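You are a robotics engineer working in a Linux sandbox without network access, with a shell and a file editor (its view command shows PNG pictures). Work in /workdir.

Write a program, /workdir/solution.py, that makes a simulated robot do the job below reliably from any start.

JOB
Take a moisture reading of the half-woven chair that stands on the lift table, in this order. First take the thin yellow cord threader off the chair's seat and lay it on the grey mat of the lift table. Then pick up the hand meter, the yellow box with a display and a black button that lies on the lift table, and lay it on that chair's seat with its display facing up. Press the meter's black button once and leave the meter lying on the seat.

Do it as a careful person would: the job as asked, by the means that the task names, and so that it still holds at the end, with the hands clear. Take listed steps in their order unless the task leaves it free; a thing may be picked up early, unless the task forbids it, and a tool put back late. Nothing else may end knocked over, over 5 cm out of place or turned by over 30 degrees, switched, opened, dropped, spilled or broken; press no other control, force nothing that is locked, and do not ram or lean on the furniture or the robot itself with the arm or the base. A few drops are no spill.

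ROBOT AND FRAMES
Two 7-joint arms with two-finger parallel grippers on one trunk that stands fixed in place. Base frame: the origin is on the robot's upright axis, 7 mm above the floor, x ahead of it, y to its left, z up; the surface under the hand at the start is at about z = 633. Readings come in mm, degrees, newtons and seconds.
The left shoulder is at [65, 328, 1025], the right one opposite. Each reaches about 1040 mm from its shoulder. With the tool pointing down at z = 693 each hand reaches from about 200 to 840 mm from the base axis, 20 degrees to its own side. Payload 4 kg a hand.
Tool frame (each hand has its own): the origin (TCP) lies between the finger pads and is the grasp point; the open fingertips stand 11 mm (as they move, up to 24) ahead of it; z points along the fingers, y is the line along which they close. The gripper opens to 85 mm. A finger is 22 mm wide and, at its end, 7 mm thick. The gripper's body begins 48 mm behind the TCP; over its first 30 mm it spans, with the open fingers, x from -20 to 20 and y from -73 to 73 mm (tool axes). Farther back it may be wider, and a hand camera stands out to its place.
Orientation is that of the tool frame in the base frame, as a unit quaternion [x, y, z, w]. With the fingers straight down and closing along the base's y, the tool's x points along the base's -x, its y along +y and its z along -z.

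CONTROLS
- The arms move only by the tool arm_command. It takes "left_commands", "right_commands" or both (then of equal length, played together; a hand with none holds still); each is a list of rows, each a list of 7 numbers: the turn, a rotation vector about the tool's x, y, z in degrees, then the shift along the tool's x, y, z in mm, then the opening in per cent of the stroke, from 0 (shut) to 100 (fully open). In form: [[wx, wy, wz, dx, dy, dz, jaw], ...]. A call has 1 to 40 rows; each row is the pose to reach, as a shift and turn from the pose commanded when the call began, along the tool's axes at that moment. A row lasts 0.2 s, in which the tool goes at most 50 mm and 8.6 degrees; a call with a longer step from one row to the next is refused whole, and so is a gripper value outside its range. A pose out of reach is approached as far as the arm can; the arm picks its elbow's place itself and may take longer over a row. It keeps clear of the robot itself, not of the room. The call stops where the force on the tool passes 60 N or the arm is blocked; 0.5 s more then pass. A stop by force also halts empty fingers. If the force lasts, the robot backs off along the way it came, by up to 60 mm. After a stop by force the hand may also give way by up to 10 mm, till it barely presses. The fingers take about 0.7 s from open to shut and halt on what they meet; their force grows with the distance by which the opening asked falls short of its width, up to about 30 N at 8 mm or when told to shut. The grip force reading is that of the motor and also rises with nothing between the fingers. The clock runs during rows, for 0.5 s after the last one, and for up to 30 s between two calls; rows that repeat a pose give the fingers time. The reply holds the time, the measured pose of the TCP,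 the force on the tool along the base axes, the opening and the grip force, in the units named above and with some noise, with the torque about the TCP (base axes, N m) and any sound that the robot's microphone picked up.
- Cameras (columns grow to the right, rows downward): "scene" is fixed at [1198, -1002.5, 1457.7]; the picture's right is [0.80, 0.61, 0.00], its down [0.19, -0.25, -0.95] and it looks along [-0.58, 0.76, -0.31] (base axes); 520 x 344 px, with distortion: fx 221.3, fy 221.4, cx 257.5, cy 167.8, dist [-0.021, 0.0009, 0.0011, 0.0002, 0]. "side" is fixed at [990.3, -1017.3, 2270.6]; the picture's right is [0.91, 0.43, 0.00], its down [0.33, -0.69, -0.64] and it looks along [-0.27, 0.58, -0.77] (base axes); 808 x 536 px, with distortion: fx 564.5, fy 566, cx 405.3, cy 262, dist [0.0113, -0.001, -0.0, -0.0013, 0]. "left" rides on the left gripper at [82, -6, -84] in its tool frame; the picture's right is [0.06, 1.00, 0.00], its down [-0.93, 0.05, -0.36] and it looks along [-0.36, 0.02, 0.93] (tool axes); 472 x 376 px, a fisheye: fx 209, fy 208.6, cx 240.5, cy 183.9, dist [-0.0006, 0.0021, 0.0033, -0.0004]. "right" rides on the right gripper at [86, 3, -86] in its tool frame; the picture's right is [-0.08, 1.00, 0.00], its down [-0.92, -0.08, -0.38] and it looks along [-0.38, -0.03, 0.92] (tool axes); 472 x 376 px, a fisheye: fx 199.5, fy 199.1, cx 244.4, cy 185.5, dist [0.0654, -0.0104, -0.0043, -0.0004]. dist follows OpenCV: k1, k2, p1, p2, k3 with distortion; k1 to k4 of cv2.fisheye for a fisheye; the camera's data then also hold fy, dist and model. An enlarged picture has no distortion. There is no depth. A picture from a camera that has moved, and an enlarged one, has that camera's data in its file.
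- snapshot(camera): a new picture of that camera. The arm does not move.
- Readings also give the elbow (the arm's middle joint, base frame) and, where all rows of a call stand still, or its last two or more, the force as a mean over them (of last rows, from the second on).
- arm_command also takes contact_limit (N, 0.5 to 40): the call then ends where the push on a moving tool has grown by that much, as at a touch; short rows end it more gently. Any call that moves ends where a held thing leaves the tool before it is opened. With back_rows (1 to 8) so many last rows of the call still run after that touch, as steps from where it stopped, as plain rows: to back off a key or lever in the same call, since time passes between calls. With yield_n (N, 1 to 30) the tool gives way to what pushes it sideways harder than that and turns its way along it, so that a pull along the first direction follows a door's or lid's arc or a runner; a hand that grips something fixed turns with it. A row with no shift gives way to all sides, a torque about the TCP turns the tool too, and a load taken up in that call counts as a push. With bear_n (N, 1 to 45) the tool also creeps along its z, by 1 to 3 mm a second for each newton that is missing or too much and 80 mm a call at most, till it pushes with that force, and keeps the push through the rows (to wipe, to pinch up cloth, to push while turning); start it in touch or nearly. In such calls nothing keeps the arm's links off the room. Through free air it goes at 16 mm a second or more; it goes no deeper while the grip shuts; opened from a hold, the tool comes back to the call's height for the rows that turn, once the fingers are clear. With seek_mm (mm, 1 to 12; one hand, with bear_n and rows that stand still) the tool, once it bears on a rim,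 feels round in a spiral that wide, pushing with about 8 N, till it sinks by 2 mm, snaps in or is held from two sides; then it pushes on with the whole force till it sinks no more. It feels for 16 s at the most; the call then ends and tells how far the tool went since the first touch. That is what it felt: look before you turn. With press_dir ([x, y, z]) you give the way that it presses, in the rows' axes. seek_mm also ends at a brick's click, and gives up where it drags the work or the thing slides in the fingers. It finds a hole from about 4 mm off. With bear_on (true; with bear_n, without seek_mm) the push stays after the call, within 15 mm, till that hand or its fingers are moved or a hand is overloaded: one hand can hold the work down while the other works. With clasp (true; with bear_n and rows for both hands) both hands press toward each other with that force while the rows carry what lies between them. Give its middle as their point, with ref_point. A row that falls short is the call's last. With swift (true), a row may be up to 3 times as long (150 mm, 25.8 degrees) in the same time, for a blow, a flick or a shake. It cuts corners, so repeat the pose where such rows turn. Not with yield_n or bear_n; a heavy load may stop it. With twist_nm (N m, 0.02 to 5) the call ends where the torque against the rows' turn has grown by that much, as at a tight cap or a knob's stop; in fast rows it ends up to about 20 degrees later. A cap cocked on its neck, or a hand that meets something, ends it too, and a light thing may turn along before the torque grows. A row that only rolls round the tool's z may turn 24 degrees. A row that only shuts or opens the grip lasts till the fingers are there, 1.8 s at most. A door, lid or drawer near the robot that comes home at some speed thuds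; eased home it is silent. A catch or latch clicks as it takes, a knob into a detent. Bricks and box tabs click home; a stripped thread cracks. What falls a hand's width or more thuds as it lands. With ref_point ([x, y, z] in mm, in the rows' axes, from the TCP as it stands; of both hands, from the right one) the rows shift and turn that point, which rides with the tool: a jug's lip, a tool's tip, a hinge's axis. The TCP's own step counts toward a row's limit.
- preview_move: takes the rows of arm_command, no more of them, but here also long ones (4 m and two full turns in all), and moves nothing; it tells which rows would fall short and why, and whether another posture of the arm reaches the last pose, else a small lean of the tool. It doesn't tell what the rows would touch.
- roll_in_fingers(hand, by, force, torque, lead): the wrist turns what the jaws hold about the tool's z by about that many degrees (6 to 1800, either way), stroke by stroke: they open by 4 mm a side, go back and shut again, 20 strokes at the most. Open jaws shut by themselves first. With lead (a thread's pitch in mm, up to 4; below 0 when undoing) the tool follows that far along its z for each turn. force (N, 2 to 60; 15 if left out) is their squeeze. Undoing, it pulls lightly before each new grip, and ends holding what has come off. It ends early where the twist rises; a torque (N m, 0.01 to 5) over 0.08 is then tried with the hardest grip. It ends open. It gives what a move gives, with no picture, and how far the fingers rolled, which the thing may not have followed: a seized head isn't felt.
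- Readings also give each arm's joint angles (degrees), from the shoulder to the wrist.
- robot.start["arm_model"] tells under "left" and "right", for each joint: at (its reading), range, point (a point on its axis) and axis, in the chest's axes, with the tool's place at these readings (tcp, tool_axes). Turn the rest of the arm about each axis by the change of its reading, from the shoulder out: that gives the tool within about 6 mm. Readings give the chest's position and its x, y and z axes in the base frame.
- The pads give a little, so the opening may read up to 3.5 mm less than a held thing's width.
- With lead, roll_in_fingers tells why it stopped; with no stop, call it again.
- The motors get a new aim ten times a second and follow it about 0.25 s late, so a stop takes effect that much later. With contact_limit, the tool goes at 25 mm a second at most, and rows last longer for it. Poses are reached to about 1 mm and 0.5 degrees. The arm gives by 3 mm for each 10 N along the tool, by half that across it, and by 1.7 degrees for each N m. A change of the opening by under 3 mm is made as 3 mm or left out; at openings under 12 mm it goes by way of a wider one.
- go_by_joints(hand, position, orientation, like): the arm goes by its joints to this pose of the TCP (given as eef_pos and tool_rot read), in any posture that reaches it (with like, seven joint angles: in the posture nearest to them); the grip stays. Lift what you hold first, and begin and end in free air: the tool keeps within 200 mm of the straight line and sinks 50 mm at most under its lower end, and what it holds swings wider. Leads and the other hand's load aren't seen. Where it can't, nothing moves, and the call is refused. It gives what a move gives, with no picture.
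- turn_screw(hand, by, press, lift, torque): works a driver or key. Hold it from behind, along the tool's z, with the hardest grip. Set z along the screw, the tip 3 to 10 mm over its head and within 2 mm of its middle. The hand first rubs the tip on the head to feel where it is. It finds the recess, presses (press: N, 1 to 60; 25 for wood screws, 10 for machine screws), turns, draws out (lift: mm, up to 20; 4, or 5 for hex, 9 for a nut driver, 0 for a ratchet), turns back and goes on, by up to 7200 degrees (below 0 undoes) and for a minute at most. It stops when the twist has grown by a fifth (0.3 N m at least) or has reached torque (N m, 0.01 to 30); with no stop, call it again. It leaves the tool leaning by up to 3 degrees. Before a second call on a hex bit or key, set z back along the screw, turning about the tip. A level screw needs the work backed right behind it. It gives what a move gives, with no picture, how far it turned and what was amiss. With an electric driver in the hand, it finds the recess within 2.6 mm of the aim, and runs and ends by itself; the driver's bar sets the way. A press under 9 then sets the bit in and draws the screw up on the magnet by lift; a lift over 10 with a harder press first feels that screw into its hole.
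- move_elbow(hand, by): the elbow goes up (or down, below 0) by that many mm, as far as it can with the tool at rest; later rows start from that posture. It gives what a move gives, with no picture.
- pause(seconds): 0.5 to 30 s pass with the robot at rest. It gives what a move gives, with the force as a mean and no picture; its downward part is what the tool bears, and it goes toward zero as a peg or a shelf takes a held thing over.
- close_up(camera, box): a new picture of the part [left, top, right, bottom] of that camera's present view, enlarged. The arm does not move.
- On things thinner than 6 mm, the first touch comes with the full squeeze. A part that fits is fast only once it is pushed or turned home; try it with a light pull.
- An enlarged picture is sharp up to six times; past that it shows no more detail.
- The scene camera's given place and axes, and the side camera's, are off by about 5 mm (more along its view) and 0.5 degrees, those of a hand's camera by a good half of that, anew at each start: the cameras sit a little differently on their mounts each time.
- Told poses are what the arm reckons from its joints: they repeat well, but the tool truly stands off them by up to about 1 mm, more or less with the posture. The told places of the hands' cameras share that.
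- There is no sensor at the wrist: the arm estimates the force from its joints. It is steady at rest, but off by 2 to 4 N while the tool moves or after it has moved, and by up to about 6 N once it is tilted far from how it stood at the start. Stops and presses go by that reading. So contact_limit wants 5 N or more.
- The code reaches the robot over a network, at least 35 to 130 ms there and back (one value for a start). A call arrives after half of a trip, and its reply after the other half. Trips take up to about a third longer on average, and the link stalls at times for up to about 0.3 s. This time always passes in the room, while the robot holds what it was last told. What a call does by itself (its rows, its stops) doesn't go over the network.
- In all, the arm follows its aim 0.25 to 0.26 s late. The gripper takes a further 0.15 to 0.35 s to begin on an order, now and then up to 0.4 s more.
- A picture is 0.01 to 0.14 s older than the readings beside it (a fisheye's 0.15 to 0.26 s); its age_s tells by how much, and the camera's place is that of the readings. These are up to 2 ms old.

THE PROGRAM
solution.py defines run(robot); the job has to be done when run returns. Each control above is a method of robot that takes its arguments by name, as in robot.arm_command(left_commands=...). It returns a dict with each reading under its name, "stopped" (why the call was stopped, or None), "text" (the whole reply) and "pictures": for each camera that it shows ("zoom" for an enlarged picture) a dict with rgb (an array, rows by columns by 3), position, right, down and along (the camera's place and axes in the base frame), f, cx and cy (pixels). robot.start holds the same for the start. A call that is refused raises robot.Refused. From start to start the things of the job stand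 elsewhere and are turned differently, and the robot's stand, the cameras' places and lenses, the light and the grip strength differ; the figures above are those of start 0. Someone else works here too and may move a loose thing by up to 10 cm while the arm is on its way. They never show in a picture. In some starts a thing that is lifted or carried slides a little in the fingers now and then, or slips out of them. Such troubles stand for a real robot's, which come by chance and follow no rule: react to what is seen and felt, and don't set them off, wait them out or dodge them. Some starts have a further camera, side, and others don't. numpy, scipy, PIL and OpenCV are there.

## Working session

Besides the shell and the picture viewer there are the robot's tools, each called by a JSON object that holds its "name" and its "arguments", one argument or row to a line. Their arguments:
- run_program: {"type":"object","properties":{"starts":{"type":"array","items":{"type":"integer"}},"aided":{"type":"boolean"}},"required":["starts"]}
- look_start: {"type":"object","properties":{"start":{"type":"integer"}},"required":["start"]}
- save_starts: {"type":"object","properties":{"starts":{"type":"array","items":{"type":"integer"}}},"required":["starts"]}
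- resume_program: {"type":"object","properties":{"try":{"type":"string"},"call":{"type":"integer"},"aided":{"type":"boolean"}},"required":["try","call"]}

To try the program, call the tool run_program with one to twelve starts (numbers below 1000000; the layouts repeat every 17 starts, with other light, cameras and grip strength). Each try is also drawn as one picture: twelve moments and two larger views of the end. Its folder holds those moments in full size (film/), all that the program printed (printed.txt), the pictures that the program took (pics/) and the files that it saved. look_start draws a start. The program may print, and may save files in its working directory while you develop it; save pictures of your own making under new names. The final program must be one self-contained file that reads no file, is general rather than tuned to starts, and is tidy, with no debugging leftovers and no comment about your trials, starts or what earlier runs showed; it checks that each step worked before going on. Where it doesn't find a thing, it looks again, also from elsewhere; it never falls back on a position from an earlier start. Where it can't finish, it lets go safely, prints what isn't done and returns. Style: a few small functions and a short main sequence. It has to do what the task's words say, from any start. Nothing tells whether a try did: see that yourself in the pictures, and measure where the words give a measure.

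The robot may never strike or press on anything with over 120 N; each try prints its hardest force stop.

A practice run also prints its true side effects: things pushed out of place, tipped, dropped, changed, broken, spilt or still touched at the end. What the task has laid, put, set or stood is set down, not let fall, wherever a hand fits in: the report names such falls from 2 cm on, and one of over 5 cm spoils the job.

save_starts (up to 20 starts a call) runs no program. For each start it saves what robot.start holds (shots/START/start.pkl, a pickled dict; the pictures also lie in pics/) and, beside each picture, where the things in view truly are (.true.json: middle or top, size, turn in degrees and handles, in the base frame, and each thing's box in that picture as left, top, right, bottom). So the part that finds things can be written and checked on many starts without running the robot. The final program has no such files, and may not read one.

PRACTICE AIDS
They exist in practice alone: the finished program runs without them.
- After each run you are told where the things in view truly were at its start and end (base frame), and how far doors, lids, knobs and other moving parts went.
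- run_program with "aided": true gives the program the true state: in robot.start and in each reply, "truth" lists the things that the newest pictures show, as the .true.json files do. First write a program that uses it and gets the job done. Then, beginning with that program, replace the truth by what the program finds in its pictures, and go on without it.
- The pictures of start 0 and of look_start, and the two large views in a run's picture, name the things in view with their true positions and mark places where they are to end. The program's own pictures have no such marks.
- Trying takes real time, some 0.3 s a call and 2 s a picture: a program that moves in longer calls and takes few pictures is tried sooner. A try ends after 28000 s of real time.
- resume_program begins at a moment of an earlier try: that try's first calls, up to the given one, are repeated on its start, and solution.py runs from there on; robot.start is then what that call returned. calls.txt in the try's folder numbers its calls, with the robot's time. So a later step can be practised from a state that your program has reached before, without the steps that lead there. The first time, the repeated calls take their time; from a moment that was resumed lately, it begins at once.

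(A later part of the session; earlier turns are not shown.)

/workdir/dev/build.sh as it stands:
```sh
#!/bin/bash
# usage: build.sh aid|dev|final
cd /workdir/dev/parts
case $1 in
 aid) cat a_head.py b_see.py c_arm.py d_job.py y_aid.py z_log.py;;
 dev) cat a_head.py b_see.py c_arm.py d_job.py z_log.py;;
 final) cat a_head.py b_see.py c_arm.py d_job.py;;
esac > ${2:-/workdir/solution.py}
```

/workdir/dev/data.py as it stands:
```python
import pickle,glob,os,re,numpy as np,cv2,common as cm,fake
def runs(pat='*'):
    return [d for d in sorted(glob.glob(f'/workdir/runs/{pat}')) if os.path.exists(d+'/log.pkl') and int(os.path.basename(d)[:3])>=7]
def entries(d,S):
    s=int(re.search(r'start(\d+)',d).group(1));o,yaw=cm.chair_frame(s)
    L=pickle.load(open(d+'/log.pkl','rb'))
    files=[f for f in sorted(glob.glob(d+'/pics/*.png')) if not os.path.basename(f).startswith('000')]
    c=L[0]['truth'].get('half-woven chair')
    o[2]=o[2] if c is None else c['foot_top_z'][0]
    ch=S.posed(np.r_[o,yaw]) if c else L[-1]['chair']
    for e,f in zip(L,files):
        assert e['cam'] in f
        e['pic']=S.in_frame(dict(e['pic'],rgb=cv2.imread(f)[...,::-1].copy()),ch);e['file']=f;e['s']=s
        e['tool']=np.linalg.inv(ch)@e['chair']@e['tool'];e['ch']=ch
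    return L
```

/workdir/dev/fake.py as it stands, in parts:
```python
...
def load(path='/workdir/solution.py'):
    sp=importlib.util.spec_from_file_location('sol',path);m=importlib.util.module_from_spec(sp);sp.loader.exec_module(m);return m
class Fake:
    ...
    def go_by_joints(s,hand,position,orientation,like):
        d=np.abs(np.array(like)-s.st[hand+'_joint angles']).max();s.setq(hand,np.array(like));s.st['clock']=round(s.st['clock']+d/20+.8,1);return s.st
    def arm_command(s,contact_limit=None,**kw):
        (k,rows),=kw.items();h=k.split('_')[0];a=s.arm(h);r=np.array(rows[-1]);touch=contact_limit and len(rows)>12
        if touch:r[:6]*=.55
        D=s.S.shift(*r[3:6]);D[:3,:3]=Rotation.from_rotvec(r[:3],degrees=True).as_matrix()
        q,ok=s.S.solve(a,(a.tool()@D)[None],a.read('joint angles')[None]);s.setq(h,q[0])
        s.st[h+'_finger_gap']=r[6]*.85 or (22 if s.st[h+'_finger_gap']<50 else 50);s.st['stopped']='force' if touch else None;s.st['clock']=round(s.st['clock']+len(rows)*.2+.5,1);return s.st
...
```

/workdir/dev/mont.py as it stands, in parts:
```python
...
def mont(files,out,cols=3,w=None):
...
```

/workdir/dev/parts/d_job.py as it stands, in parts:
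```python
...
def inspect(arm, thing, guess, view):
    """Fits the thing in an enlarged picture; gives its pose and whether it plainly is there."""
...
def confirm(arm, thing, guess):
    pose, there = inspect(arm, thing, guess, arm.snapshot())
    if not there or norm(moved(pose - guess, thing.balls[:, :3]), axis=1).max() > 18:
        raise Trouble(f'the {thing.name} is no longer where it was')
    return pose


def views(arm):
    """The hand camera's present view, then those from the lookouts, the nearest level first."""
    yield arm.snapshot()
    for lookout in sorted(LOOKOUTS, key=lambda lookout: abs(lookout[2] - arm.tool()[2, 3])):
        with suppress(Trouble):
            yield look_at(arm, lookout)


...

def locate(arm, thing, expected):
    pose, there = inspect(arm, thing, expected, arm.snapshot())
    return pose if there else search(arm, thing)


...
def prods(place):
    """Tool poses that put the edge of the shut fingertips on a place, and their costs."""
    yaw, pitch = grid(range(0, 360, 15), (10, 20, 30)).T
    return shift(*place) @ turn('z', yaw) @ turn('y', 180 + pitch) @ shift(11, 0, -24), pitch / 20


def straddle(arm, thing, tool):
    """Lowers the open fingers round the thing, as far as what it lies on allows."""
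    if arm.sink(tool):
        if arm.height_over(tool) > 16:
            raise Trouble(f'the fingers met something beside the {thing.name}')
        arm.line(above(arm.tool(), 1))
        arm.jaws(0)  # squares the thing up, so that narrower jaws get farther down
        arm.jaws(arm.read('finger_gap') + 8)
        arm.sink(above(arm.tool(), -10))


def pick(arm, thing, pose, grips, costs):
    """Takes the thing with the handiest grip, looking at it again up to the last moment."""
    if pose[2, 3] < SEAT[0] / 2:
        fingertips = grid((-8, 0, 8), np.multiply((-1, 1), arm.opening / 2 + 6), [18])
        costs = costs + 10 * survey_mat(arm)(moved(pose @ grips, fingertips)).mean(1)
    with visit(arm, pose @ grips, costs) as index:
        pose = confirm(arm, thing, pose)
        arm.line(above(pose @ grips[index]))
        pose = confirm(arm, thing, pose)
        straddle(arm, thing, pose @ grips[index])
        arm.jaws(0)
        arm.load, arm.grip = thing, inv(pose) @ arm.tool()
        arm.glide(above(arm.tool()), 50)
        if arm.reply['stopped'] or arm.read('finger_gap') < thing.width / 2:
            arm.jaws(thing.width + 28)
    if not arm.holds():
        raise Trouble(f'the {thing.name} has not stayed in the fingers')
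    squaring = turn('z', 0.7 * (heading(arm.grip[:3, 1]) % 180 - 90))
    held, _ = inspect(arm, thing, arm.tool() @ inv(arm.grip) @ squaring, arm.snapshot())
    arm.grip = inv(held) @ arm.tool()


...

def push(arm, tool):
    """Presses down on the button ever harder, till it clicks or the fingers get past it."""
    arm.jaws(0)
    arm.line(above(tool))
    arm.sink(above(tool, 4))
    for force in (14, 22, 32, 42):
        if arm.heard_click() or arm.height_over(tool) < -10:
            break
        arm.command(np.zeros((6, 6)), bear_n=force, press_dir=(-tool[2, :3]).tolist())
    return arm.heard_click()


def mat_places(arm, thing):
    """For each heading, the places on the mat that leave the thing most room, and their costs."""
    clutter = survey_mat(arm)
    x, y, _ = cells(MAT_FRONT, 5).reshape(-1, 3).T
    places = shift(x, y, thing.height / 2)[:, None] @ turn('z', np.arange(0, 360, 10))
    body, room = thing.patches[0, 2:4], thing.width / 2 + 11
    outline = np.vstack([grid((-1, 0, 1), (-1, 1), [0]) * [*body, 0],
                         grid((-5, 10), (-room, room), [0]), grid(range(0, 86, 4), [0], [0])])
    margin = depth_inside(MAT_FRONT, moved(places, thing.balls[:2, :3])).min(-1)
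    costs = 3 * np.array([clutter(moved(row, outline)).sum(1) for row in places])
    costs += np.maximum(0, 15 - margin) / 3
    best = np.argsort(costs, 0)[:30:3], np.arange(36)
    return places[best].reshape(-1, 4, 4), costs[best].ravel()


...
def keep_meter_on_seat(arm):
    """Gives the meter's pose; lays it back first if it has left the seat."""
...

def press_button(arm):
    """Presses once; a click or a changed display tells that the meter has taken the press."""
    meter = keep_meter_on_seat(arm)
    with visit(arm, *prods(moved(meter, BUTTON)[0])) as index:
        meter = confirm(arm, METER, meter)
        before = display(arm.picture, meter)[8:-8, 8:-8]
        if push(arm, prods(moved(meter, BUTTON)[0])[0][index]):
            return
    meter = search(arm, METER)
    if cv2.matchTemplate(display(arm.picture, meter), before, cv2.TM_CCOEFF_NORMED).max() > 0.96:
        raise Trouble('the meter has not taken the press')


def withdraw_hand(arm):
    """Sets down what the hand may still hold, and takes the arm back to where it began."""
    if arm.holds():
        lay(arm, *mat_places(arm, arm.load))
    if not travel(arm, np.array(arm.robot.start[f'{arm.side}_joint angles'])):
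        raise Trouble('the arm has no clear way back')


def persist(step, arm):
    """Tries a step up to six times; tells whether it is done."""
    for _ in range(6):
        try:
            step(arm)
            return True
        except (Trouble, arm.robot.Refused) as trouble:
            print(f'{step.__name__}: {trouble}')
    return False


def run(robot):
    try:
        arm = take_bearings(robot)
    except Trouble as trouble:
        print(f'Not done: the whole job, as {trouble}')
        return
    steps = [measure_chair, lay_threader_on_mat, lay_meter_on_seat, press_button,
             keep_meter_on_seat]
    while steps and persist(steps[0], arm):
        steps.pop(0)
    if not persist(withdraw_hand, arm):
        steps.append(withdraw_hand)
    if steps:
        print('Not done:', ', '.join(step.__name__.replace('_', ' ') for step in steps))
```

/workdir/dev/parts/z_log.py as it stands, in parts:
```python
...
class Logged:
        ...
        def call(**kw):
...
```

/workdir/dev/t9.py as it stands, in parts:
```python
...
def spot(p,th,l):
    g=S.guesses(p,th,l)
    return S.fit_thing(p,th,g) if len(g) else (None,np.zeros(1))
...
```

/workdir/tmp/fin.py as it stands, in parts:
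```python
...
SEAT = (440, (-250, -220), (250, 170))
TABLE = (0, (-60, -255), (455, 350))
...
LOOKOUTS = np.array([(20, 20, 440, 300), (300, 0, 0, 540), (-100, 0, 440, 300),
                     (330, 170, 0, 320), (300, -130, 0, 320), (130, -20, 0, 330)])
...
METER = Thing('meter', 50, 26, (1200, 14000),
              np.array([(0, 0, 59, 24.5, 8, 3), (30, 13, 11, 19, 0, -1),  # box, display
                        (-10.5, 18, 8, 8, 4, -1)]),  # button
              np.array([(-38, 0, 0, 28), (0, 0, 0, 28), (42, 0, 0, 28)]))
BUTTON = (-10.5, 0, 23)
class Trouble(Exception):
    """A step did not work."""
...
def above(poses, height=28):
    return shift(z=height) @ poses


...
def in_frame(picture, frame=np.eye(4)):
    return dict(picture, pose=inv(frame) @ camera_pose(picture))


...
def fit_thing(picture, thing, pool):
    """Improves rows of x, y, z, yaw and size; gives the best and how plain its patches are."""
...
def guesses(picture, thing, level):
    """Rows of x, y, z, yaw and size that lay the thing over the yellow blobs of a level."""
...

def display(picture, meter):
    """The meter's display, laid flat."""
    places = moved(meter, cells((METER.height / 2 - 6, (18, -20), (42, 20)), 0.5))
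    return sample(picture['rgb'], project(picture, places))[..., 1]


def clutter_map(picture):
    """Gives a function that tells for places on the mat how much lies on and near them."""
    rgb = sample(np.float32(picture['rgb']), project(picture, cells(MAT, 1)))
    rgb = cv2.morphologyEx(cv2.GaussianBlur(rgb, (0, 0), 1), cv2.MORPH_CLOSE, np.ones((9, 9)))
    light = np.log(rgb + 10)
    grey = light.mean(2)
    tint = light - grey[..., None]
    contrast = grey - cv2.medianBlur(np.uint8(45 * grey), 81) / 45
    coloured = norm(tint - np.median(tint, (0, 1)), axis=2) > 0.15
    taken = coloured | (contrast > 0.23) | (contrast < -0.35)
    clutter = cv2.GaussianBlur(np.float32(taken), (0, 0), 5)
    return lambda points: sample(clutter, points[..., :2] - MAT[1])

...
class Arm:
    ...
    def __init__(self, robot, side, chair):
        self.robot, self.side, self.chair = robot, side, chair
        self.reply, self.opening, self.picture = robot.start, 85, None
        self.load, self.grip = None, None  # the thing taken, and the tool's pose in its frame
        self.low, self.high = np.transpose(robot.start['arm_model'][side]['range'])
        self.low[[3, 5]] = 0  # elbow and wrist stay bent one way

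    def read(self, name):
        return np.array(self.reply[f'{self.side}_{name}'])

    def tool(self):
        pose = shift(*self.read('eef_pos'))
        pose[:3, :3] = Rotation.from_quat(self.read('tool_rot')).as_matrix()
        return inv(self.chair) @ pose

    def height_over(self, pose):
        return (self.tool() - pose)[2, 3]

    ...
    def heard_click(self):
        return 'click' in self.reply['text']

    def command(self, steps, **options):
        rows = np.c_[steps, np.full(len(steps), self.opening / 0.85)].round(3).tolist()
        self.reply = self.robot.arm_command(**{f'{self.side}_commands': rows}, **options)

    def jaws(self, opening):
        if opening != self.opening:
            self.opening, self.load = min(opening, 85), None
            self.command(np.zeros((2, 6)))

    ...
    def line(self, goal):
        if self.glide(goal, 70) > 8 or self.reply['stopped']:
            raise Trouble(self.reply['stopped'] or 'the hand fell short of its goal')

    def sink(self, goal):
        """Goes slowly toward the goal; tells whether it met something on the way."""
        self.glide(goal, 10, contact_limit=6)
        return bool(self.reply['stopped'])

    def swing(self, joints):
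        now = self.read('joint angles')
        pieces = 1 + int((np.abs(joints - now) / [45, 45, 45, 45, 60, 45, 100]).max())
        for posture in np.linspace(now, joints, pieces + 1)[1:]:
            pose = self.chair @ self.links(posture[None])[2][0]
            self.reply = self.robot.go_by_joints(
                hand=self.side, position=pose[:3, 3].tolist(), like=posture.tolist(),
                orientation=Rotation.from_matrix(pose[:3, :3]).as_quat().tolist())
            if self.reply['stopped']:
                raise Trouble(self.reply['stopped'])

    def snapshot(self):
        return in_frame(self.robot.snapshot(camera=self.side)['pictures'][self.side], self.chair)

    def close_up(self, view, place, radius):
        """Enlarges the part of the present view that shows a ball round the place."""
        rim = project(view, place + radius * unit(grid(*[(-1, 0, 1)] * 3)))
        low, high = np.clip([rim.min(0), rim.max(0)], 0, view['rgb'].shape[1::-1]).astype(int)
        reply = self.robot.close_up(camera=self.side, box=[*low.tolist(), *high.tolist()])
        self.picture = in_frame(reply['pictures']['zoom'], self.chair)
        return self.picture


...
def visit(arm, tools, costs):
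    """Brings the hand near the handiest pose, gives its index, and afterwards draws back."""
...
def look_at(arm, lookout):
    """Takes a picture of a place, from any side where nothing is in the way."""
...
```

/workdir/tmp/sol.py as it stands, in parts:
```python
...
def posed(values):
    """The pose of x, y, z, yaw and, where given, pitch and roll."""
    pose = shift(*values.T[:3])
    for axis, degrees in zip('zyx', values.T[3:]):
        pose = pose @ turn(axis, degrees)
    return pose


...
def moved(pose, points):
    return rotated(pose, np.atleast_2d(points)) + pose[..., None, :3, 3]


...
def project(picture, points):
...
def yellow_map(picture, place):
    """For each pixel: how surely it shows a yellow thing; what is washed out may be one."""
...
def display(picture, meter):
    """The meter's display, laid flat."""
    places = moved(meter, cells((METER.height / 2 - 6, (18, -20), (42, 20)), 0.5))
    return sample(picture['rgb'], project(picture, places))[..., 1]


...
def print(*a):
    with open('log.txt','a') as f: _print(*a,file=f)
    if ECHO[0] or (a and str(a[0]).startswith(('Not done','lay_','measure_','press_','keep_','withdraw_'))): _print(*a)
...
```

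{"name": "run_program", "arguments": {
  "starts": [204,205,206,207,208,209,212,214,215,217,218,220]
}}

```text
start 204: the program ran to its end; ended at 132 s after 94 calls; force stops 0; side effects: none; picture: runs/014_start204/film.png
truly, at the start (base frame, mm): cord threader middle [846.0, -173.0, 1082.0], turned -119.0 degrees; lift table mat top [636.0, -94.0, 633.0], turned -133.0 degrees; moisture meter middle [580.0, -511.0, 646.0], turned 156.0 degrees; half-woven chair middle [709.0, -145.0, 1028.0], turned -130.0 degrees; moisture meter read button middle [587.0, -495.0, 664.0], slid to -0.0 (shut 0.0, open 4.0); dark tie cord middle [419.0, -334.0, 787.0]
truly, at the end (base frame, mm): cord threader middle [522.0, -317.0, 641.0], turned -51.0 degrees; lift table mat top [636.0, -94.0, 633.0], turned -133.0 degrees; moisture meter middle [625.0, -227.0, 1085.0], turned 140.0 degrees; half-woven chair middle [709.0, -145.0, 1028.0], turned -130.0 degrees; moisture meter read button middle [636.0, -214.0, 1103.0], slid to -0.0 (shut 0.0, open 4.0); dark tie cord middle [419.0, -334.0, 787.0]
truly, parts that move: moisture meter read button slides from 0 (shut) to 4 (open) mm: -0 at the start, -0 to 4 on the way, -0 at the end; blue pliers handle turns from 0 (shut) to 110 (open) degrees: 62 at the start, 62 to 62 on the way, 62 at the end; air stapler trigger slides from 0 (shut) to 6 (open) mm: -0 at the start, -0 to -0 on the way, -0 at the end; lift table platform slides from -200 (shut) to 120 (open) mm: -0 at the start, -0 to -0 on the way, -0 at the end; lift table outer arms turns from -30 (shut) to 25 (open) degrees: -0 at the start, -0 to -0 on the way, -0 at the end; lift table pump pedal turns from 0 (shut) to 30 (open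) degrees: -0 at the start, -0 to -0 on the way, -0 at the end

start 205: the program ran to its end; ended at 161 s after 107 calls; force stops 0; side effects: none; picture: runs/014_start205/film.png
truly, at the start (base frame, mm): cord threader middle [846.0, -342.0, 1092.0], turned -128.0 degrees; lift table mat top [650.0, -231.0, 644.0], turned -142.0 degrees; moisture meter middle [514.0, -594.0, 657.0], turned 103.0 degrees; half-woven chair middle [715.0, -293.0, 1039.0], turned -139.0 degrees; moisture meter read button middle [530.0, -591.0, 675.0], slid to -0.0 (shut 0.0, open 4.0); dark tie cord middle [398.0, -435.0, 798.0]
truly, at the end (base frame, mm): cord threader middle [499.0, -430.0, 651.0], turned -60.0 degrees; lift table mat top [650.0, -231.0, 644.0], turned -142.0 degrees; moisture meter middle [620.0, -361.0, 1096.0], turned 130.0 degrees; half-woven chair middle [715.0, -293.0, 1039.0], turned -139.0 degrees; moisture meter read button middle [633.0, -350.0, 1114.0], slid to -0.0 (shut 0.0, open 4.0); dark tie cord middle [398.0, -435.0, 798.0]
truly, parts that move: moisture meter read button slides from 0 (shut) to 4 (open) mm: -0 at the start, -0 to 4 on the way, -0 at the end; blue pliers handle turns from 0 (shut) to 110 (open) degrees: 62 at the start, 62 to 62 on the way, 62 at the end; air stapler trigger slides from 0 (shut) to 6 (open) mm: -0 at the start, -0 to -0 on the way, -0 at the end; lift table platform slides from -200 (shut) to 120 (open) mm: -0 at the start, -0 to -0 on the way, -0 at the end; lift table outer arms turns from -30 (shut) to 25 (open) degrees: -0 at the start, -0 to -0 on the way, -0 at the end; lift table inner arms turns from -60 (shut) to 50 (open) degrees: -0 at the start, -0 to -0 on the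 way, -0 at the end; lift table pump pedal turns from 0 (shut) to 30 (open) degrees: -0 at the start, -0 to -0 on the way, -0 at the end

start 206: the program ran to its end; ended at 145 s after 103 calls; force stops 0; side effects: none; picture: runs/014_start206/film.png
truly, at the start (base frame, mm): cord threader middle [821.0, -317.0, 1080.0], turned -122.0 degrees; lift table mat top [616.0, -224.0, 632.0], turned -136.0 degrees; moisture meter middle [536.0, -589.0, 645.0], turned 36.0 degrees; half-woven chair middle [686.0, -279.0, 1027.0], turned -134.0 degrees; moisture meter read button middle [546.0, -602.0, 663.0], slid to -0.0 (shut 0.0, open 4.0); dark tie cord middle [384.0, -450.0, 786.0]
truly, at the end (base frame, mm): cord threader middle [480.0, -447.0, 639.0], turned -54.0 degrees; lift table mat top [616.0, -224.0, 632.0], turned -136.0 degrees; moisture meter middle [607.0, -342.0, 1084.0], turned -44.0 degrees; half-woven chair middle [686.0, -279.0, 1027.0], turned -134.0 degrees; moisture meter read button middle [595.0, -354.0, 1102.0], slid to -0.0 (shut 0.0, open 4.0); dark tie cord middle [384.0, -450.0, 786.0]
truly, parts that move: moisture meter read button slides from 0 (shut) to 4 (open) mm: -0 at the start, -0 to 4 on the way, -0 at the end; blue pliers handle turns from 0 (shut) to 110 (open) degrees: 62 at the start, 62 to 62 on the way, 62 at the end; air stapler trigger slides from 0 (shut) to 6 (open) mm: -0 at the start, -0 to -0 on the way, -0 at the end; lift table platform slides from -200 (shut) to 120 (open) mm: -0 at the start, -0 to -0 on the way, -0 at the end; lift table outer arms turns from -30 (shut) to 25 (open) degrees: -0 at the start, -0 to -0 on the way, -0 at the end; lift table inner arms turns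 from -60 (shut) to 50 (open) degrees: -0 at the start, -0 to -0 on the way, -0 at the end; lift table pump pedal turns from 0 (shut) to 30 (open) degrees: -0 at the start, -0 to -0 on the way, -0 at the end

start 207: the program ran to its end; ended at 169 s after 104 calls; force stops 0; side effects: none; picture: runs/014_start207/film.png
truly, at the start (base frame, mm): cord threader middle [879.0, 434.0, 1097.0], turned -161.0 degrees; lift table mat top [778.0, 635.0, 649.0], turned -175.0 degrees; moisture meter middle [452.0, 398.0, 662.0], turned 10.0 degrees; half-woven chair middle [797.0, 548.0, 1044.0], turned -173.0 degrees; moisture meter read button middle [455.0, 381.0, 680.0], slid to -0.0 (shut 0.0, open 4.0); dark tie cord middle [455.0, 605.0, 803.0]
truly, at the end (base frame, mm): cord threader middle [542.0, 568.0, 656.0], turned -92.0 degrees; lift table mat top [778.0, 635.0, 649.0], turned -175.0 degrees; moisture meter middle [670.0, 541.0, 1101.0], turned 98.0 degrees; half-woven chair middle [797.0, 548.0, 1044.0], turned -173.0 degrees; moisture meter read button middle [687.0, 543.0, 1119.0], slid to -0.0 (shut 0.0, open 4.0); dark tie cord middle [455.0, 605.0, 803.0]
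truly, parts that move: moisture meter read button slides from 0 (shut) to 4 (open) mm: -0 at the start, -0 to 4 on the way, -0 at the end; blue pliers handle turns from 0 (shut) to 110 (open) degrees: 62 at the start, 62 to 62 on the way, 62 at the end; air stapler trigger slides from 0 (shut) to 6 (open) mm: -0 at the start, -0 to -0 on the way, -0 at the end; lift table platform slides from -200 (shut) to 120 (open) mm: -0 at the start, -0 to -0 on the way, -0 at the end; lift table outer arms turns from -30 (shut) to 25 (open) degrees: -0 at the start, -0 to -0 on the way, -0 at the end; lift table inner arms turns from -60 (shut) to 50 (open) degrees: -0 at the start, -0 to -0 on the way, -0 at the end; lift table pump pedal turns from 0 (shut) to 30 (open) degrees: -0 at the start, -0 to -0 on the way, -0 at the end

start 208: the program ran to its end; ended at 149 s after 101 calls; force stops 0; side effects: none; picture: runs/014_start208/film.png
truly, at the start (base frame, mm): cord threader middle [828.0, -177.0, 1092.0], turned -122.0 degrees; lift table mat top [622.0, -88.0, 644.0], turned -135.0 degrees; moisture meter middle [551.0, -455.0, 657.0], turned -133.0 degrees; half-woven chair middle [693.0, -142.0, 1039.0], turned -133.0 degrees; moisture meter read button middle [539.0, -443.0, 675.0], slid to -0.0 (shut 0.0, open 4.0); dark tie cord middle [393.0, -317.0, 798.0]
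truly, at the end (base frame, mm): cord threader middle [490.0, -299.0, 651.0], turned -44.0 degrees; lift table mat top [622.0, -88.0, 644.0], turned -135.0 degrees; moisture meter middle [606.0, -221.0, 1096.0], turned 136.0 degrees; half-woven chair middle [693.0, -142.0, 1039.0], turned -133.0 degrees; moisture meter read button middle [618.0, -209.0, 1114.0], slid to -0.0 (shut 0.0, open 4.0); dark tie cord middle [393.0, -317.0, 798.0]
truly, parts that move: moisture meter read button slides from 0 (shut) to 4 (open) mm: -0 at the start, -0 to 4 on the way, -0 at the end; blue pliers handle turns from 0 (shut) to 110 (open) degrees: 62 at the start, 62 to 62 on the way, 62 at the end; air stapler trigger slides from 0 (shut) to 6 (open) mm: -0 at the start, -0 to -0 on the way, -0 at the end; lift table platform slides from -200 (shut) to 120 (open) mm: -0 at the start, -0 to -0 on the way, -0 at the end; lift table outer arms turns from -30 (shut) to 25 (open) degrees: -0 at the start, -0 to -0 on the way, -0 at the end; lift table release valve turns from 0 (shut) to 90 (open) degrees: 0 at the start, 0 to 0 on the way, 0 at the end

start 209: the program ran to its end; ended at 145 s after 104 calls; force stops 0; side effects: none; picture: runs/014_start209/film.png
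truly, at the start (base frame, mm): cord threader middle [823.0, -321.0, 1082.0], turned -128.0 degrees; lift table mat top [628.0, -211.0, 634.0], turned -141.0 degrees; moisture meter middle [482.0, -603.0, 647.0], turned 22.0 degrees; half-woven chair middle [693.0, -273.0, 1029.0], turned -139.0 degrees; moisture meter read button middle [489.0, -618.0, 665.0], slid to -0.0 (shut 0.0, open 4.0); dark tie cord middle [377.0, -416.0, 788.0]
truly, at the end (base frame, mm): cord threader middle [475.0, -474.0, 641.0], turned -99.0 degrees; lift table mat top [628.0, -211.0, 634.0], turned -141.0 degrees; moisture meter middle [606.0, -330.0, 1086.0], turned -49.0 degrees; half-woven chair middle [693.0, -273.0, 1029.0], turned -139.0 degrees; moisture meter read button middle [593.0, -341.0, 1104.0], slid to -0.0 (shut 0.0, open 4.0); dark tie cord middle [377.0, -416.0, 788.0]
truly, parts that move: moisture meter read button slides from 0 (shut) to 4 (open) mm: -0 at the start, -0 to 4 on the way, -0 at the end; blue pliers handle turns from 0 (shut) to 110 (open) degrees: 62 at the start, 62 to 62 on the way, 62 at the end; air stapler trigger slides from 0 (shut) to 6 (open) mm: -0 at the start, -0 to -0 on the way, -0 at the end; lift table platform slides from -200 (shut) to 120 (open) mm: -0 at the start, -0 to -0 on the way, -0 at the end; lift table outer arms turns from -30 (shut) to 25 (open) degrees: -0 at the start, -0 to -0 on the way, -0 at the end; lift table inner arms turns from -60 (shut) to 50 (open) degrees: -0 at the start, -0 to -0 on the way, -0 at the end; lift table pump pedal turns from 0 (shut) to 30 (open) degrees: -0 at the start, -0 to -0 on the way, -0 at the end

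start 212: the program ran to its end; ended at 149 s after 101 calls; force stops 0; side effects: none; picture: runs/014_start212/film.png
truly, at the start (base frame, mm): cord threader middle [810.0, -146.0, 1084.0], turned -120.0 degrees; lift table mat top [600.0, -63.0, 635.0], turned -134.0 degrees; moisture meter middle [562.0, -442.0, 648.0], turned -134.0 degrees; half-woven chair middle [673.0, -115.0, 1030.0], turned -131.0 degrees; moisture meter read button middle [550.0, -430.0, 666.0], slid to -0.0 (shut 0.0, open 4.0); dark tie cord middle [380.0, -300.0, 789.0]
truly, at the end (base frame, mm): cord threader middle [464.0, -288.0, 643.0], turned -82.0 degrees; lift table mat top [600.0, -63.0, 635.0], turned -134.0 degrees; moisture meter middle [588.0, -196.0, 1087.0], turned 138.0 degrees; half-woven chair middle [673.0, -115.0, 1030.0], turned -131.0 degrees; moisture meter read button middle [600.0, -183.0, 1105.0], slid to -0.0 (shut 0.0, open 4.0); dark tie cord middle [380.0, -300.0, 789.0]
truly, parts that move: moisture meter read button slides from 0 (shut) to 4 (open) mm: -0 at the start, -0 to 4 on the way, -0 at the end; blue pliers handle turns from 0 (shut) to 110 (open) degrees: 62 at the start, 62 to 62 on the way, 62 at the end; air stapler trigger slides from 0 (shut) to 6 (open) mm: -0 at the start, -0 to -0 on the way, -0 at the end; lift table platform slides from -200 (shut) to 120 (open) mm: -0 at the start, -0 to -0 on the way, -0 at the end; lift table outer arms turns from -30 (shut) to 25 (open) degrees: -0 at the start, -0 to -0 on the way, -0 at the end

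start 214: the program ran to its end; ended at 152 s after 99 calls; force stops 0; side effects: none; picture: runs/014_start214/film.png
truly, at the start (base frame, mm): cord threader middle [768.0, -326.0, 1091.0], turned -127.0 degrees; lift table mat top [571.0, -219.0, 643.0], turned -140.0 degrees; moisture meter middle [439.0, -630.0, 656.0], turned -126.0 degrees; half-woven chair middle [637.0, -280.0, 1038.0], turned -138.0 degrees; moisture meter read button middle [425.0, -620.0, 674.0], slid to -0.0 (shut 0.0, open 4.0); dark tie cord middle [323.0, -428.0, 797.0]
truly, at the end (base frame, mm): cord threader middle [418.0, -433.0, 650.0], turned -60.0 degrees; lift table mat top [571.0, -219.0, 643.0], turned -140.0 degrees; moisture meter middle [542.0, -347.0, 1095.0], turned 133.0 degrees; half-woven chair middle [637.0, -280.0, 1038.0], turned -138.0 degrees; moisture meter read button middle [555.0, -336.0, 1113.0], slid to -0.0 (shut 0.0, open 4.0); dark tie cord middle [323.0, -428.0, 797.0]
truly, parts that move: moisture meter read button slides from 0 (shut) to 4 (open) mm: -0 at the start, -0 to 4 on the way, -0 at the end; air stapler trigger slides from 0 (shut) to 6 (open) mm: -0 at the start, -0 to -0 on the way, -0 at the end; blue pliers handle turns from 0 (shut) to 110 (open) degrees: 62 at the start, 62 to 62 on the way, 62 at the end; lift table platform slides from -200 (shut) to 120 (open) mm: -0 at the start, -0 to -0 on the way, -0 at the end; lift table outer arms turns from -30 (shut) to 25 (open) degrees: -0 at the start, -0 to -0 on the way, -0 at the end; lift table inner arms turns from -60 (shut) to 50 (open) degrees: -0 at the start, -0 to -0 on the way, -0 at the end; lift table pump pedal turns from 0 (shut) to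 30 (open) degrees: -0 at the start, -0 to -0 on the way, -0 at the end

start 215: the program ran to its end; ended at 146 s after 102 calls; force stops 0; side effects: none; picture: runs/014_start215/film.png
truly, at the start (base frame, mm): cord threader middle [856.0, -278.0, 1083.0], turned -125.0 degrees; lift table mat top [656.0, -177.0, 633.0], turned -139.0 degrees; moisture meter middle [554.0, -563.0, 646.0], turned 113.0 degrees; half-woven chair middle [724.0, -235.0, 1029.0], turned -137.0 degrees; moisture meter read button middle [570.0, -557.0, 665.0], slid to -0.0 (shut 0.0, open 4.0); dark tie cord middle [414.0, -391.0, 788.0]
truly, at the end (base frame, mm): cord threader middle [497.0, -369.0, 642.0], turned -95.0 degrees; lift table mat top [656.0, -177.0, 633.0], turned -139.0 degrees; moisture meter middle [636.0, -309.0, 1085.0], turned 133.0 degrees; half-woven chair middle [724.0, -235.0, 1029.0], turned -137.0 degrees; moisture meter read button middle [649.0, -297.0, 1104.0], slid to -0.0 (shut 0.0, open 4.0); dark tie cord middle [414.0, -391.0, 788.0]
truly, parts that move: moisture meter read button slides from 0 (shut) to 4 (open) mm: -0 at the start, -0 to 4 on the way, -0 at the end; blue pliers handle turns from 0 (shut) to 110 (open) degrees: 62 at the start, 62 to 62 on the way, 62 at the end; air stapler trigger slides from 0 (shut) to 6 (open) mm: -0 at the start, -0 to -0 on the way, -0 at the end; lift table platform slides from -200 (shut) to 120 (open) mm: -0 at the start, -0 to -0 on the way, -0 at the end; lift table outer arms turns from -30 (shut) to 25 (open) degrees: -0 at the start, -0 to -0 on the way, -0 at the end; lift table inner arms turns from -60 (shut) to 50 (open) degrees: -0 at the start, -0 to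 -0 on the way, -0 at the end; lift table pump pedal turns from 0 (shut) to 30 (open) degrees: -0 at the start, -0 to -0 on the way, -0 at the end

start 217: the program ran to its end; ended at 147 s after 100 calls; force stops 0; side effects: none; picture: runs/014_start217/film.png
truly, at the start (base frame, mm): cord threader middle [844.0, -167.0, 1090.0], turned -114.0 degrees; lift table mat top [629.0, -104.0, 641.0], turned -128.0 degrees; moisture meter middle [601.0, -516.0, 654.0], turned 119.0 degrees; half-woven chair middle [706.0, -149.0, 1037.0], turned -126.0 degrees; moisture meter read button middle [616.0, -508.0, 673.0], slid to -0.0 (shut 0.0, open 4.0); dark tie cord middle [431.0, -360.0, 796.0]
truly, at the end (base frame, mm): cord threader middle [517.0, -316.0, 649.0], turned -44.0 degrees; lift table mat top [629.0, -104.0, 641.0], turned -128.0 degrees; moisture meter middle [628.0, -240.0, 1093.0], turned 144.0 degrees; half-woven chair middle [706.0, -149.0, 1037.0], turned -126.0 degrees; moisture meter read button middle [638.0, -226.0, 1112.0], slid to -0.0 (shut 0.0, open 4.0); dark tie cord middle [431.0, -360.0, 796.0]
truly, parts that move: moisture meter read button slides from 0 (shut) to 4 (open) mm: -0 at the start, -0 to 4 on the way, -0 at the end; blue pliers handle turns from 0 (shut) to 110 (open) degrees: 62 at the start, 62 to 62 on the way, 62 at the end; air stapler trigger slides from 0 (shut) to 6 (open) mm: -0 at the start, -0 to -0 on the way, -0 at the end; lift table platform slides from -200 (shut) to 120 (open) mm: -0 at the start, -0 to -0 on the way, -0 at the end; lift table outer arms turns from -30 (shut) to 25 (open) degrees: -0 at the start, -0 to -0 on the way, -0 at the end; lift table inner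 arms turns from -60 (shut) to 50 (open) degrees: -0 at the start, -0 to -0 on the way, -0 at the end; lift table pump pedal turns from 0 (shut) to 30 (open) degrees: -0 at the start, -0 to -0 on the way, -0 at the end

start 218: the program ran to its end; ended at 149 s after 101 calls; force stops 0; side effects: none; picture: runs/014_start218/film.png
truly, at the start (base frame, mm): cord threader middle [903.0, 301.0, 1097.0], turned -167.0 degrees; lift table mat top [822.0, 510.0, 648.0], turned 179.0 degrees; moisture meter middle [502.0, 300.0, 661.0], turned 149.0 degrees; half-woven chair middle [833.0, 422.0, 1043.0], turned -178.0 degrees; moisture meter read button middle [510.0, 315.0, 679.0], slid to -0.0 (shut 0.0, open 4.0); dark tie cord middle [498.0, 513.0, 802.0]
truly, at the end (base frame, mm): cord threader middle [574.0, 451.0, 656.0], turned -107.0 degrees; lift table mat top [822.0, 510.0, 648.0], turned 179.0 degrees; moisture meter middle [716.0, 429.0, 1100.0], turned 92.0 degrees; half-woven chair middle [833.0, 422.0, 1043.0], turned -178.0 degrees; moisture meter read button middle [733.0, 429.0, 1118.0], slid to -0.0 (shut 0.0, open 4.0); dark tie cord middle [498.0, 513.0, 802.0]
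truly, parts that move: moisture meter read button slides from 0 (shut) to 4 (open) mm: -0 at the start, -0 to 4 on the way, -0 at the end; blue pliers handle turns from 0 (shut) to 110 (open) degrees: 62 at the start, 62 to 62 on the way, 62 at the end; air stapler trigger slides from 0 (shut) to 6 (open) mm: -0 at the start, -0 to -0 on the way, -0 at the end; lift table platform slides from -200 (shut) to 120 (open) mm: -0 at the start, -0 to -0 on the way, -0 at the end; lift table outer arms turns from -30 (shut) to 25 (open) degrees: -0 at the start, -0 to -0 on the way, -0 at the end; lift table inner arms turns from -60 (shut) to 50 (open) degrees: -0 at the start, -0 to -0 on the way, -0 at the end; lift table pump pedal turns from 0 (shut) to 30 (open) degrees: -0 at the start, -0 to -0 on the way, -0 at the end

start 220: the program ran to its end; ended at 150 s after 106 calls; force stops 0; side effects: none; picture: runs/014_start220/film.png
truly, at the start (base frame, mm): cord threader middle [819.0, -247.0, 1083.0], turned -121.0 degrees; lift table mat top [611.0, -161.0, 634.0], turned -134.0 degrees; moisture meter middle [526.0, -574.0, 647.0], turned 50.0 degrees; half-woven chair middle [683.0, -214.0, 1029.0], turned -132.0 degrees; moisture meter read button middle [539.0, -585.0, 665.0], slid to -0.0 (shut 0.0, open 4.0); dark tie cord middle [386.0, -394.0, 788.0]
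truly, at the end (base frame, mm): cord threader middle [477.0, -381.0, 642.0], turned -42.0 degrees; lift table mat top [611.0, -161.0, 634.0], turned -134.0 degrees; moisture meter middle [609.0, -280.0, 1086.0], turned -42.0 degrees; half-woven chair middle [683.0, -214.0, 1029.0], turned -132.0 degrees; moisture meter read button middle [598.0, -293.0, 1104.0], slid to -0.0 (shut 0.0, open 4.0); dark tie cord middle [386.0, -394.0, 788.0]
truly, parts that move: moisture meter read button slides from 0 (shut) to 4 (open) mm: -0 at the start, -0 to 4 on the way, -0 at the end; blue pliers handle turns from 0 (shut) to 110 (open) degrees: 62 at the start, 62 to 62 on the way, 62 at the end; air stapler trigger slides from 0 (shut) to 6 (open) mm: -0 at the start, -0 to -0 on the way, -0 at the end; lift table platform slides from -200 (shut) to 120 (open) mm: -0 at the start, -0 to -0 on the way, -0 at the end; lift table outer arms turns from -30 (shut) to 25 (open) degrees: -0 at the start, -0 to -0 on the way, -0 at the end; lift table inner arms turns from -60 (shut) to 50 (open) degrees: -0 at the start, -0 to -0 on the way, -0 at the end; lift table release valve turns from 0 (shut) to 90 (open) degrees: 0 at the start, 0 to 0 on the way, 0 at the end; lift table pump pedal turns from 0 (shut) to 30 (open) degrees: -0 at the start, -0 to -0 on the way, -0 at the end
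```

```bash
cd /workdir/dev && cat > ends.py <<'E'
import sys,glob,json,numpy as np,cv2,mont,pickle,re
A=[];B=[]
for d in sorted(glob.glob('/workdir/runs/'+sys.argv[1])):
    L=pickle.load(open(d+'/log.pkl','rb'))
    files=[f for f in sorted(glob.glob(d+'/pics/*.png')) if '/000' not in f]
    t=[f for e,f in zip(L,files) if e['cam']=='zoom' and 'thr' in e['tag']][-1]
    for lst,f in ((A,t),(B,files[-1])):
        im=cv2.resize(cv2.imread(f),(200,200),interpolation=cv2.INTER_AREA);cv2.putText(im,d.split('start')[1],(2,12),0,.45,(0,255,0),1);lst.append(im)
mont.mont(A+B,'/workdir/tmp/m.png',6)
E
python3 ends.py '014*'; grep -c "heard" ../runs/014*/log.txt | tr '\n' ' '; grep -h "heard" ../runs/014*/log.txt | grep -o "heard.*" | sort | uniq -c;  grep -h -o "cpu=[0-9.]*" ../runs/014*/log.txt | cut -d= -f2 | sort -n | tail -3
```

```text
../runs/014_start204/log.txt:1 ../runs/014_start205/log.txt:1 ../runs/014_start206/log.txt:1 ../runs/014_start207/log.txt:1 ../runs/014_start208/log.txt:1 ../runs/014_start209/log.txt:1 ../runs/014_start212/log.txt:1 ../runs/014_start214/log.txt:1 ../runs/014_start215/log.txt:1 ../runs/014_start217/log.txt:1 ../runs/014_start218/log.txt:1 ../runs/014_start220/log.txt:1      12 heard: click
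4.8
4.8
4.9
```

View /workdir/tmp/m.png

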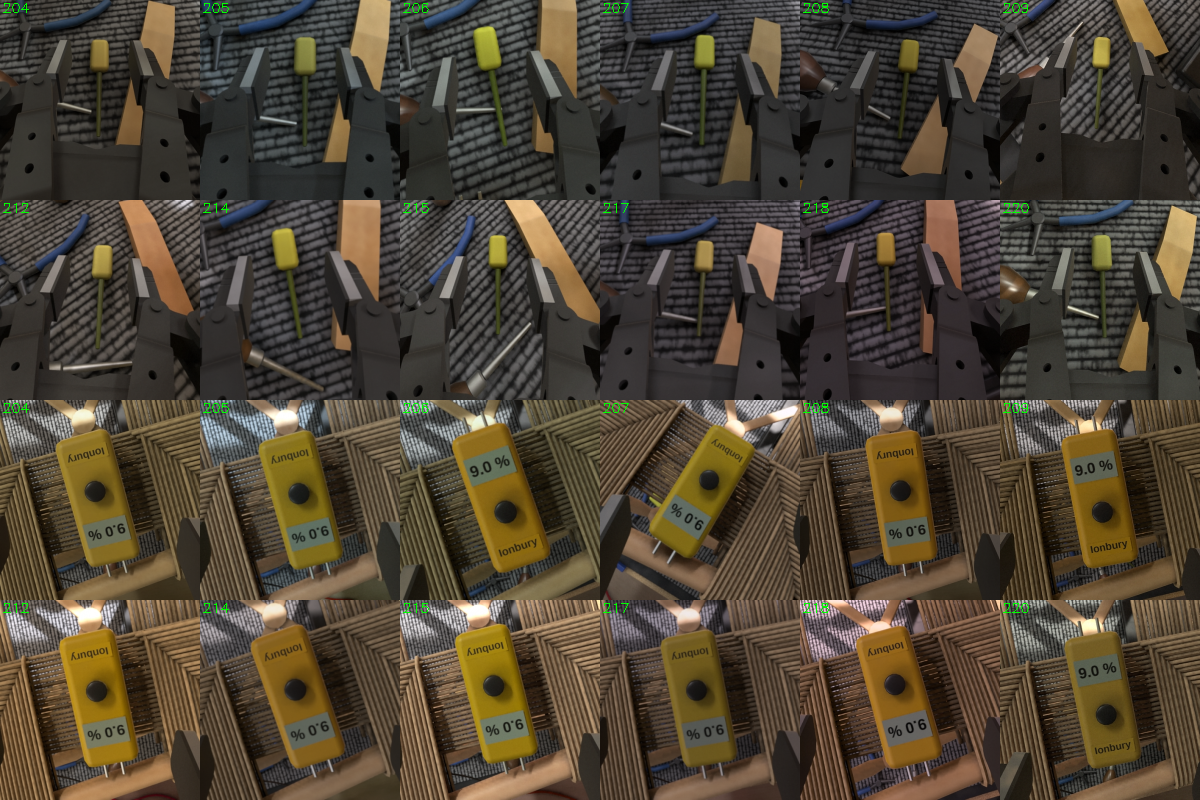

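```bash
cd /workdir/dev && ./build.sh dev /workdir/tmp/sol.py && cat > t20.py <<'E'
from data import *
import sys
S=fake.load('/workdir/tmp/sol.py')
for d in runs(sys.argv[1]):
    E=entries(d,S);L=[e for e in E if e['cam']=='zoom' and e['tag']=='meter' and 'fit' in e][-4:]
    D=[S.display(e['pic'],S.posed(e['fit'][:4])) for e in L]
    m=lambda a,b:round(float(cv2.matchTemplate(D[b],D[a][8:-8,8:-8],cv2.TM_CCOEFF_NORMED).max()),3)
    P=' '.join(e['tag'][0]+'%d/%d'%(e['plain'][0]*100,e['plain'][1:].max()*100) for e in E if e['cam']=='zoom' and 'fit' in e and min(e['plain'][0],e['plain'][1:].max())<.66)
    print(d[-3:],'same',m(0,1),m(1,2),'changed',m(2,3),P)
E
python3 t20.py '014*'
```

```text
204 same 0.944 0.963 changed 0.934 c77/56 c75/15 m72/65
205 same 0.978 0.965 changed 0.935 c50/-2 c78/65 c74/21
206 same 0.976 0.973 changed 0.934 c61/80 c84/59 m20/19 m73/62
207 same 0.982 0.955 changed 0.93 c77/65 c72/56 m13/30 m64/63 m48/78
208 same 0.953 0.949 changed 0.946 c79/57 c70/53 m24/19
209 same 0.983 0.955 changed 0.894 c43/21 c0/0 c80/18 m63/78
212 same 0.963 0.956 changed 0.942 c69/64 c63/46 m12/30
214 same 0.986 0.94 changed 0.949 c77/63 c83/62 m17/25
215 same 0.968 0.985 changed 0.945 c72/64 c82/48 m68/63
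217 same 0.985 0.972 changed 0.932 c81/56 c77/32 m73/59
218 same 0.965 0.965 changed 0.953 c81/62 c79/21
220 same 0.956 0.938 changed 0.947 c51/14 c0/0 c81/46 m10/5
```

```bash
cd /workdir/dev && cat > t21.py <<'E'
from data import *
import sys,mont
S=fake.load('/workdir/tmp/sol.py');A=[];B=[]
want=sys.argv[2].split()
for d in runs(sys.argv[1]):
    for k,e in enumerate(entries(d,S)):
        if e['cam']=='zoom' and 'fit' in e:
            key=e['tag'][0]+'%d/%d'%(e['plain'][0]*100,e['plain'][1:].max()*100)
            if key in want:
                th=S.METER if e['tag']=='meter' else S.THREADER;P=S.posed(e['fit'][:4])
                im=e['pic']['rgb'][...,::-1].copy();y=np.uint8(np.dstack([S.yellow_map(e['pic'],P[:3,3])*255]*3))
                for p in th.patches*e['fit'][4]:
                    c=np.array([(p[0]+a*p[2],b*p[3],p[1]) for a,b in ((1,1),(1,-1),(-1,-1),(-1,1))])
                    cv2.polylines(y,[S.project(e['pic'],S.moved(P,c)).astype(np.int32)],True,(0,0,255),2)
                im,y=(cv2.resize(i,(200,200),interpolation=cv2.INTER_AREA) for i in (im,y))
                cv2.putText(im,f'{d[-3:]} {k} {key}',(2,12),0,.45,(0,255,0),1);A+=[im,y]
mont.mont(A,'/workdir/tmp/m.png',6)
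E
python3 t21.py '014*' "c75/15 c74/21 c80/18 c63/46 m48/78 c70/53 c51/14 c43/21 c50/-2"
```

```text
(no output)
```

View /workdir/tmp/m.png

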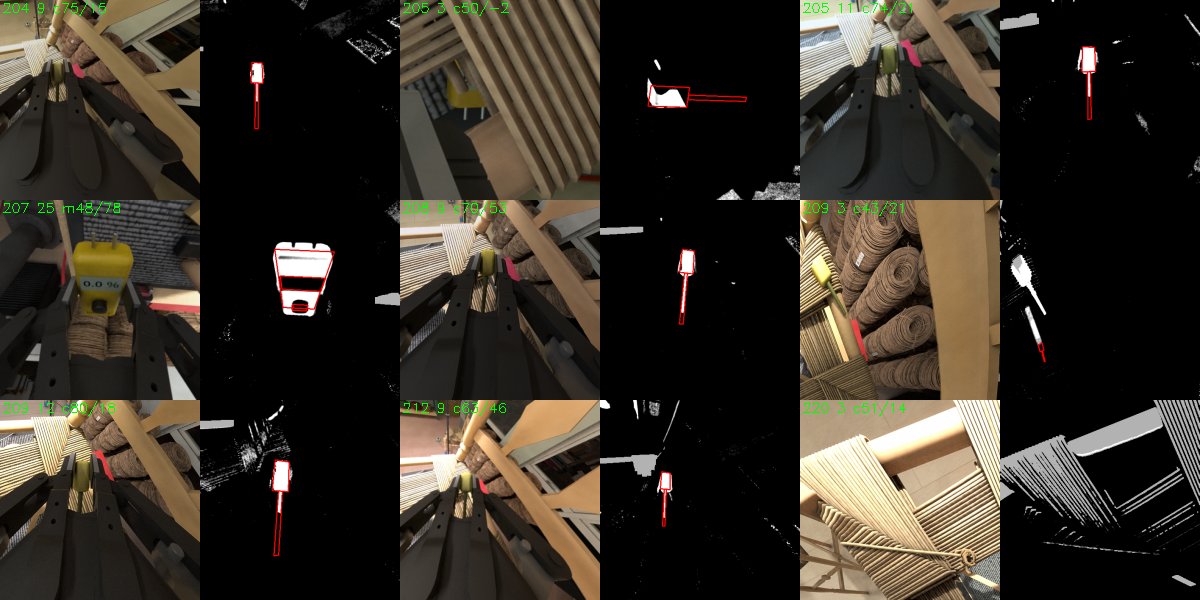

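```bash
cd /workdir/dev && cp -r parts parts_v3 && cd parts && python3 - <<'E'
def sub(path, old, new, count=1):
    s=open(path).read()
    assert old in s, (path, old)
    open(path,'w').write(s.replace(old,new,count))
def cut(path,a,b,new):
    s=open(path).read();i=s.index(a);j=s.index(b,i)
    open(path,'w').write(s[:i]+new+s[j:])
cut('b_see.py','def display(','def clutter_map','')
sub('c_arm.py',"self.reply, self.opening, self.picture = robot.start, 85, None","self.reply, self.opening = robot.start, 85")
sub('c_arm.py',"""    def command(self, steps""","""    def call(self, control, **arguments):
        try:
            return getattr(self.robot, control)(**arguments)
        except self.robot.Refused as refusal:
            raise Trouble(f'{control} was refused: {refusal}') from refusal

    def command(self, steps""")
sub('c_arm.py',"self.robot.arm_command(**{","self.call('arm_command', **{")
sub('c_arm.py',"""            self.reply = self.robot.go_by_joints(
                hand=self.side, position=pose[:3, 3].tolist(), like=posture.tolist(),
                orientation=Rotation.from_matrix(pose[:3, :3]).as_quat().tolist())
""","""            quaternion = Rotation.from_matrix(pose[:3, :3]).as_quat()
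            self.reply = self.call('go_by_joints', hand=self.side, position=pose[:3, 3].tolist(),
                                   orientation=quaternion.tolist(), like=posture.tolist())
""")
sub('c_arm.py',"self.robot.snapshot(camera=self.side)","self.call('snapshot', camera=self.side)")
sub('c_arm.py',"""        reply = self.robot.close_up(camera=self.side, box=[*low.tolist(), *high.tolist()])
        self.picture = in_frame(reply['pictures']['zoom'], self.chair)
        return self.picture
""","""        reply = self.call('close_up', camera=self.side, box=[*low.tolist(), *high.tolist()])
        return in_frame(reply['pictures']['zoom'], self.chair)
""")
cut('d_job.py','def views(','def locate(','''def spot(arm, thing, view):
    for level in (SEAT, TABLE):
        pool = guesses(view, thing, level)
        if len(pool):
            pose, there = inspect(arm, thing, posed(fit_thing(view, thing, pool)[0][:4]), view)
            if there:
                return pose
    raise Trouble(f'the {thing.name} is not in this view')


def search(arm, thing):
    """Looks for the thing from where the hand is, then from one lookout after another."""
    arm.jaws(thing.width + 28)
    with suppress(Trouble):
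        return spot(arm, thing, arm.snapshot())
    for lookout in sorted(LOOKOUTS, key=lambda lookout: abs(lookout[2] - arm.tool()[2, 3])):
        with suppress(Trouble):
            return spot(arm, thing, look_at(arm, lookout))
    raise Trouble(f'the {thing.name} is not to be seen')


''')
sub('d_job.py','def straddle(','''def close_in(arm, thing, pose, grip):
    """Brings the hand just over the thing, looking before and after; gives the thing's pose."""
    pose = confirm(arm, thing, pose)
    arm.line(above(pose @ grip))
    return confirm(arm, thing, pose)


def straddle(''')
sub('d_job.py','''"""Takes the thing with the handiest grip, looking at it again up to the last moment."""''','''"""Takes the thing with the handiest grip, and sees how it sits in the fingers."""''')
sub('d_job.py','''        pose = confirm(arm, thing, pose)
        arm.line(above(pose @ grips[index]))
        pose = confirm(arm, thing, pose)
''','''        pose = close_in(arm, thing, pose, grips[index])
''')
cut('d_job.py','def push(','def mat_places','''def push(arm, tool):
    """Presses the button ever harder, till it clicks or the fingers have got past it."""
    arm.jaws(0)
    arm.line(above(tool, 20))
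    arm.sink(above(tool, 4))
    for force in (14, 22, 32, 42):
        if not arm.heard_click() and arm.height_over(tool) > -9:
            arm.command(np.zeros((6, 6)), bear_n=force, press_dir=(-tool[2, :3]).tolist())
    if not arm.heard_click() and not -9 < arm.height_over(tool) < -4:
        raise Trouble('the button has neither clicked nor gone down')


''')
cut('d_job.py','def press_button(','def withdraw_hand','''def press_button(arm):
    meter = keep_meter_on_seat(arm)
    tools, costs = prods(BUTTON)
    with visit(arm, meter @ tools, costs) as index:
        push(arm, close_in(arm, METER, meter, tools[index]) @ tools[index])


''')
sub('d_job.py',"except (Trouble, arm.robot.Refused) as trouble:","except Trouble as trouble:")
E
cd .. && ./build.sh dev && python3 -c "import fake; fake.load()" && ./build.sh final /workdir/tmp/fin.py && awk 'length>100' /workdir/tmp/fin.py; wc /workdir/tmp/fin.py; grep -h "heard" ../runs/01[234]*/log.txt | sed 's/  */ /g' | grep -o "p=\[[^]]*\] z=\[[^]]*\] gap=[0-9.]* F=\[[^]]*\]" | sed 's/\[ /[/g' | awk '{print $3,$6,$10}' | tr -d ']' | sort -n | tr '\n' ';'
```

```text
  839  4701 37560 /workdir/tmp/fin.py
495.6 -98. 14.8;496.1 -86. 13.2;496.2 -86. 10.9;496.2 -94. 13.7;496.3 -94. 11.3;496.3 -94. 12.;496.3 -94. 12.7;496.3 -94. 12.8;496.3 -94. 13.1;496.3 -94. 13.6;496.3 -94. 13.7;496.3 -94. 13.8;496.3 -94. 14.5;496.3 -94. 14.6;496.4 -86. 21.4;496.4 -94. 13.2;496.5 -94. 13.1;496.5 -94. 13.4;496.5 -94. 13.7;496.6 -94. 14.4;496.8 -94. 13.3;
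```

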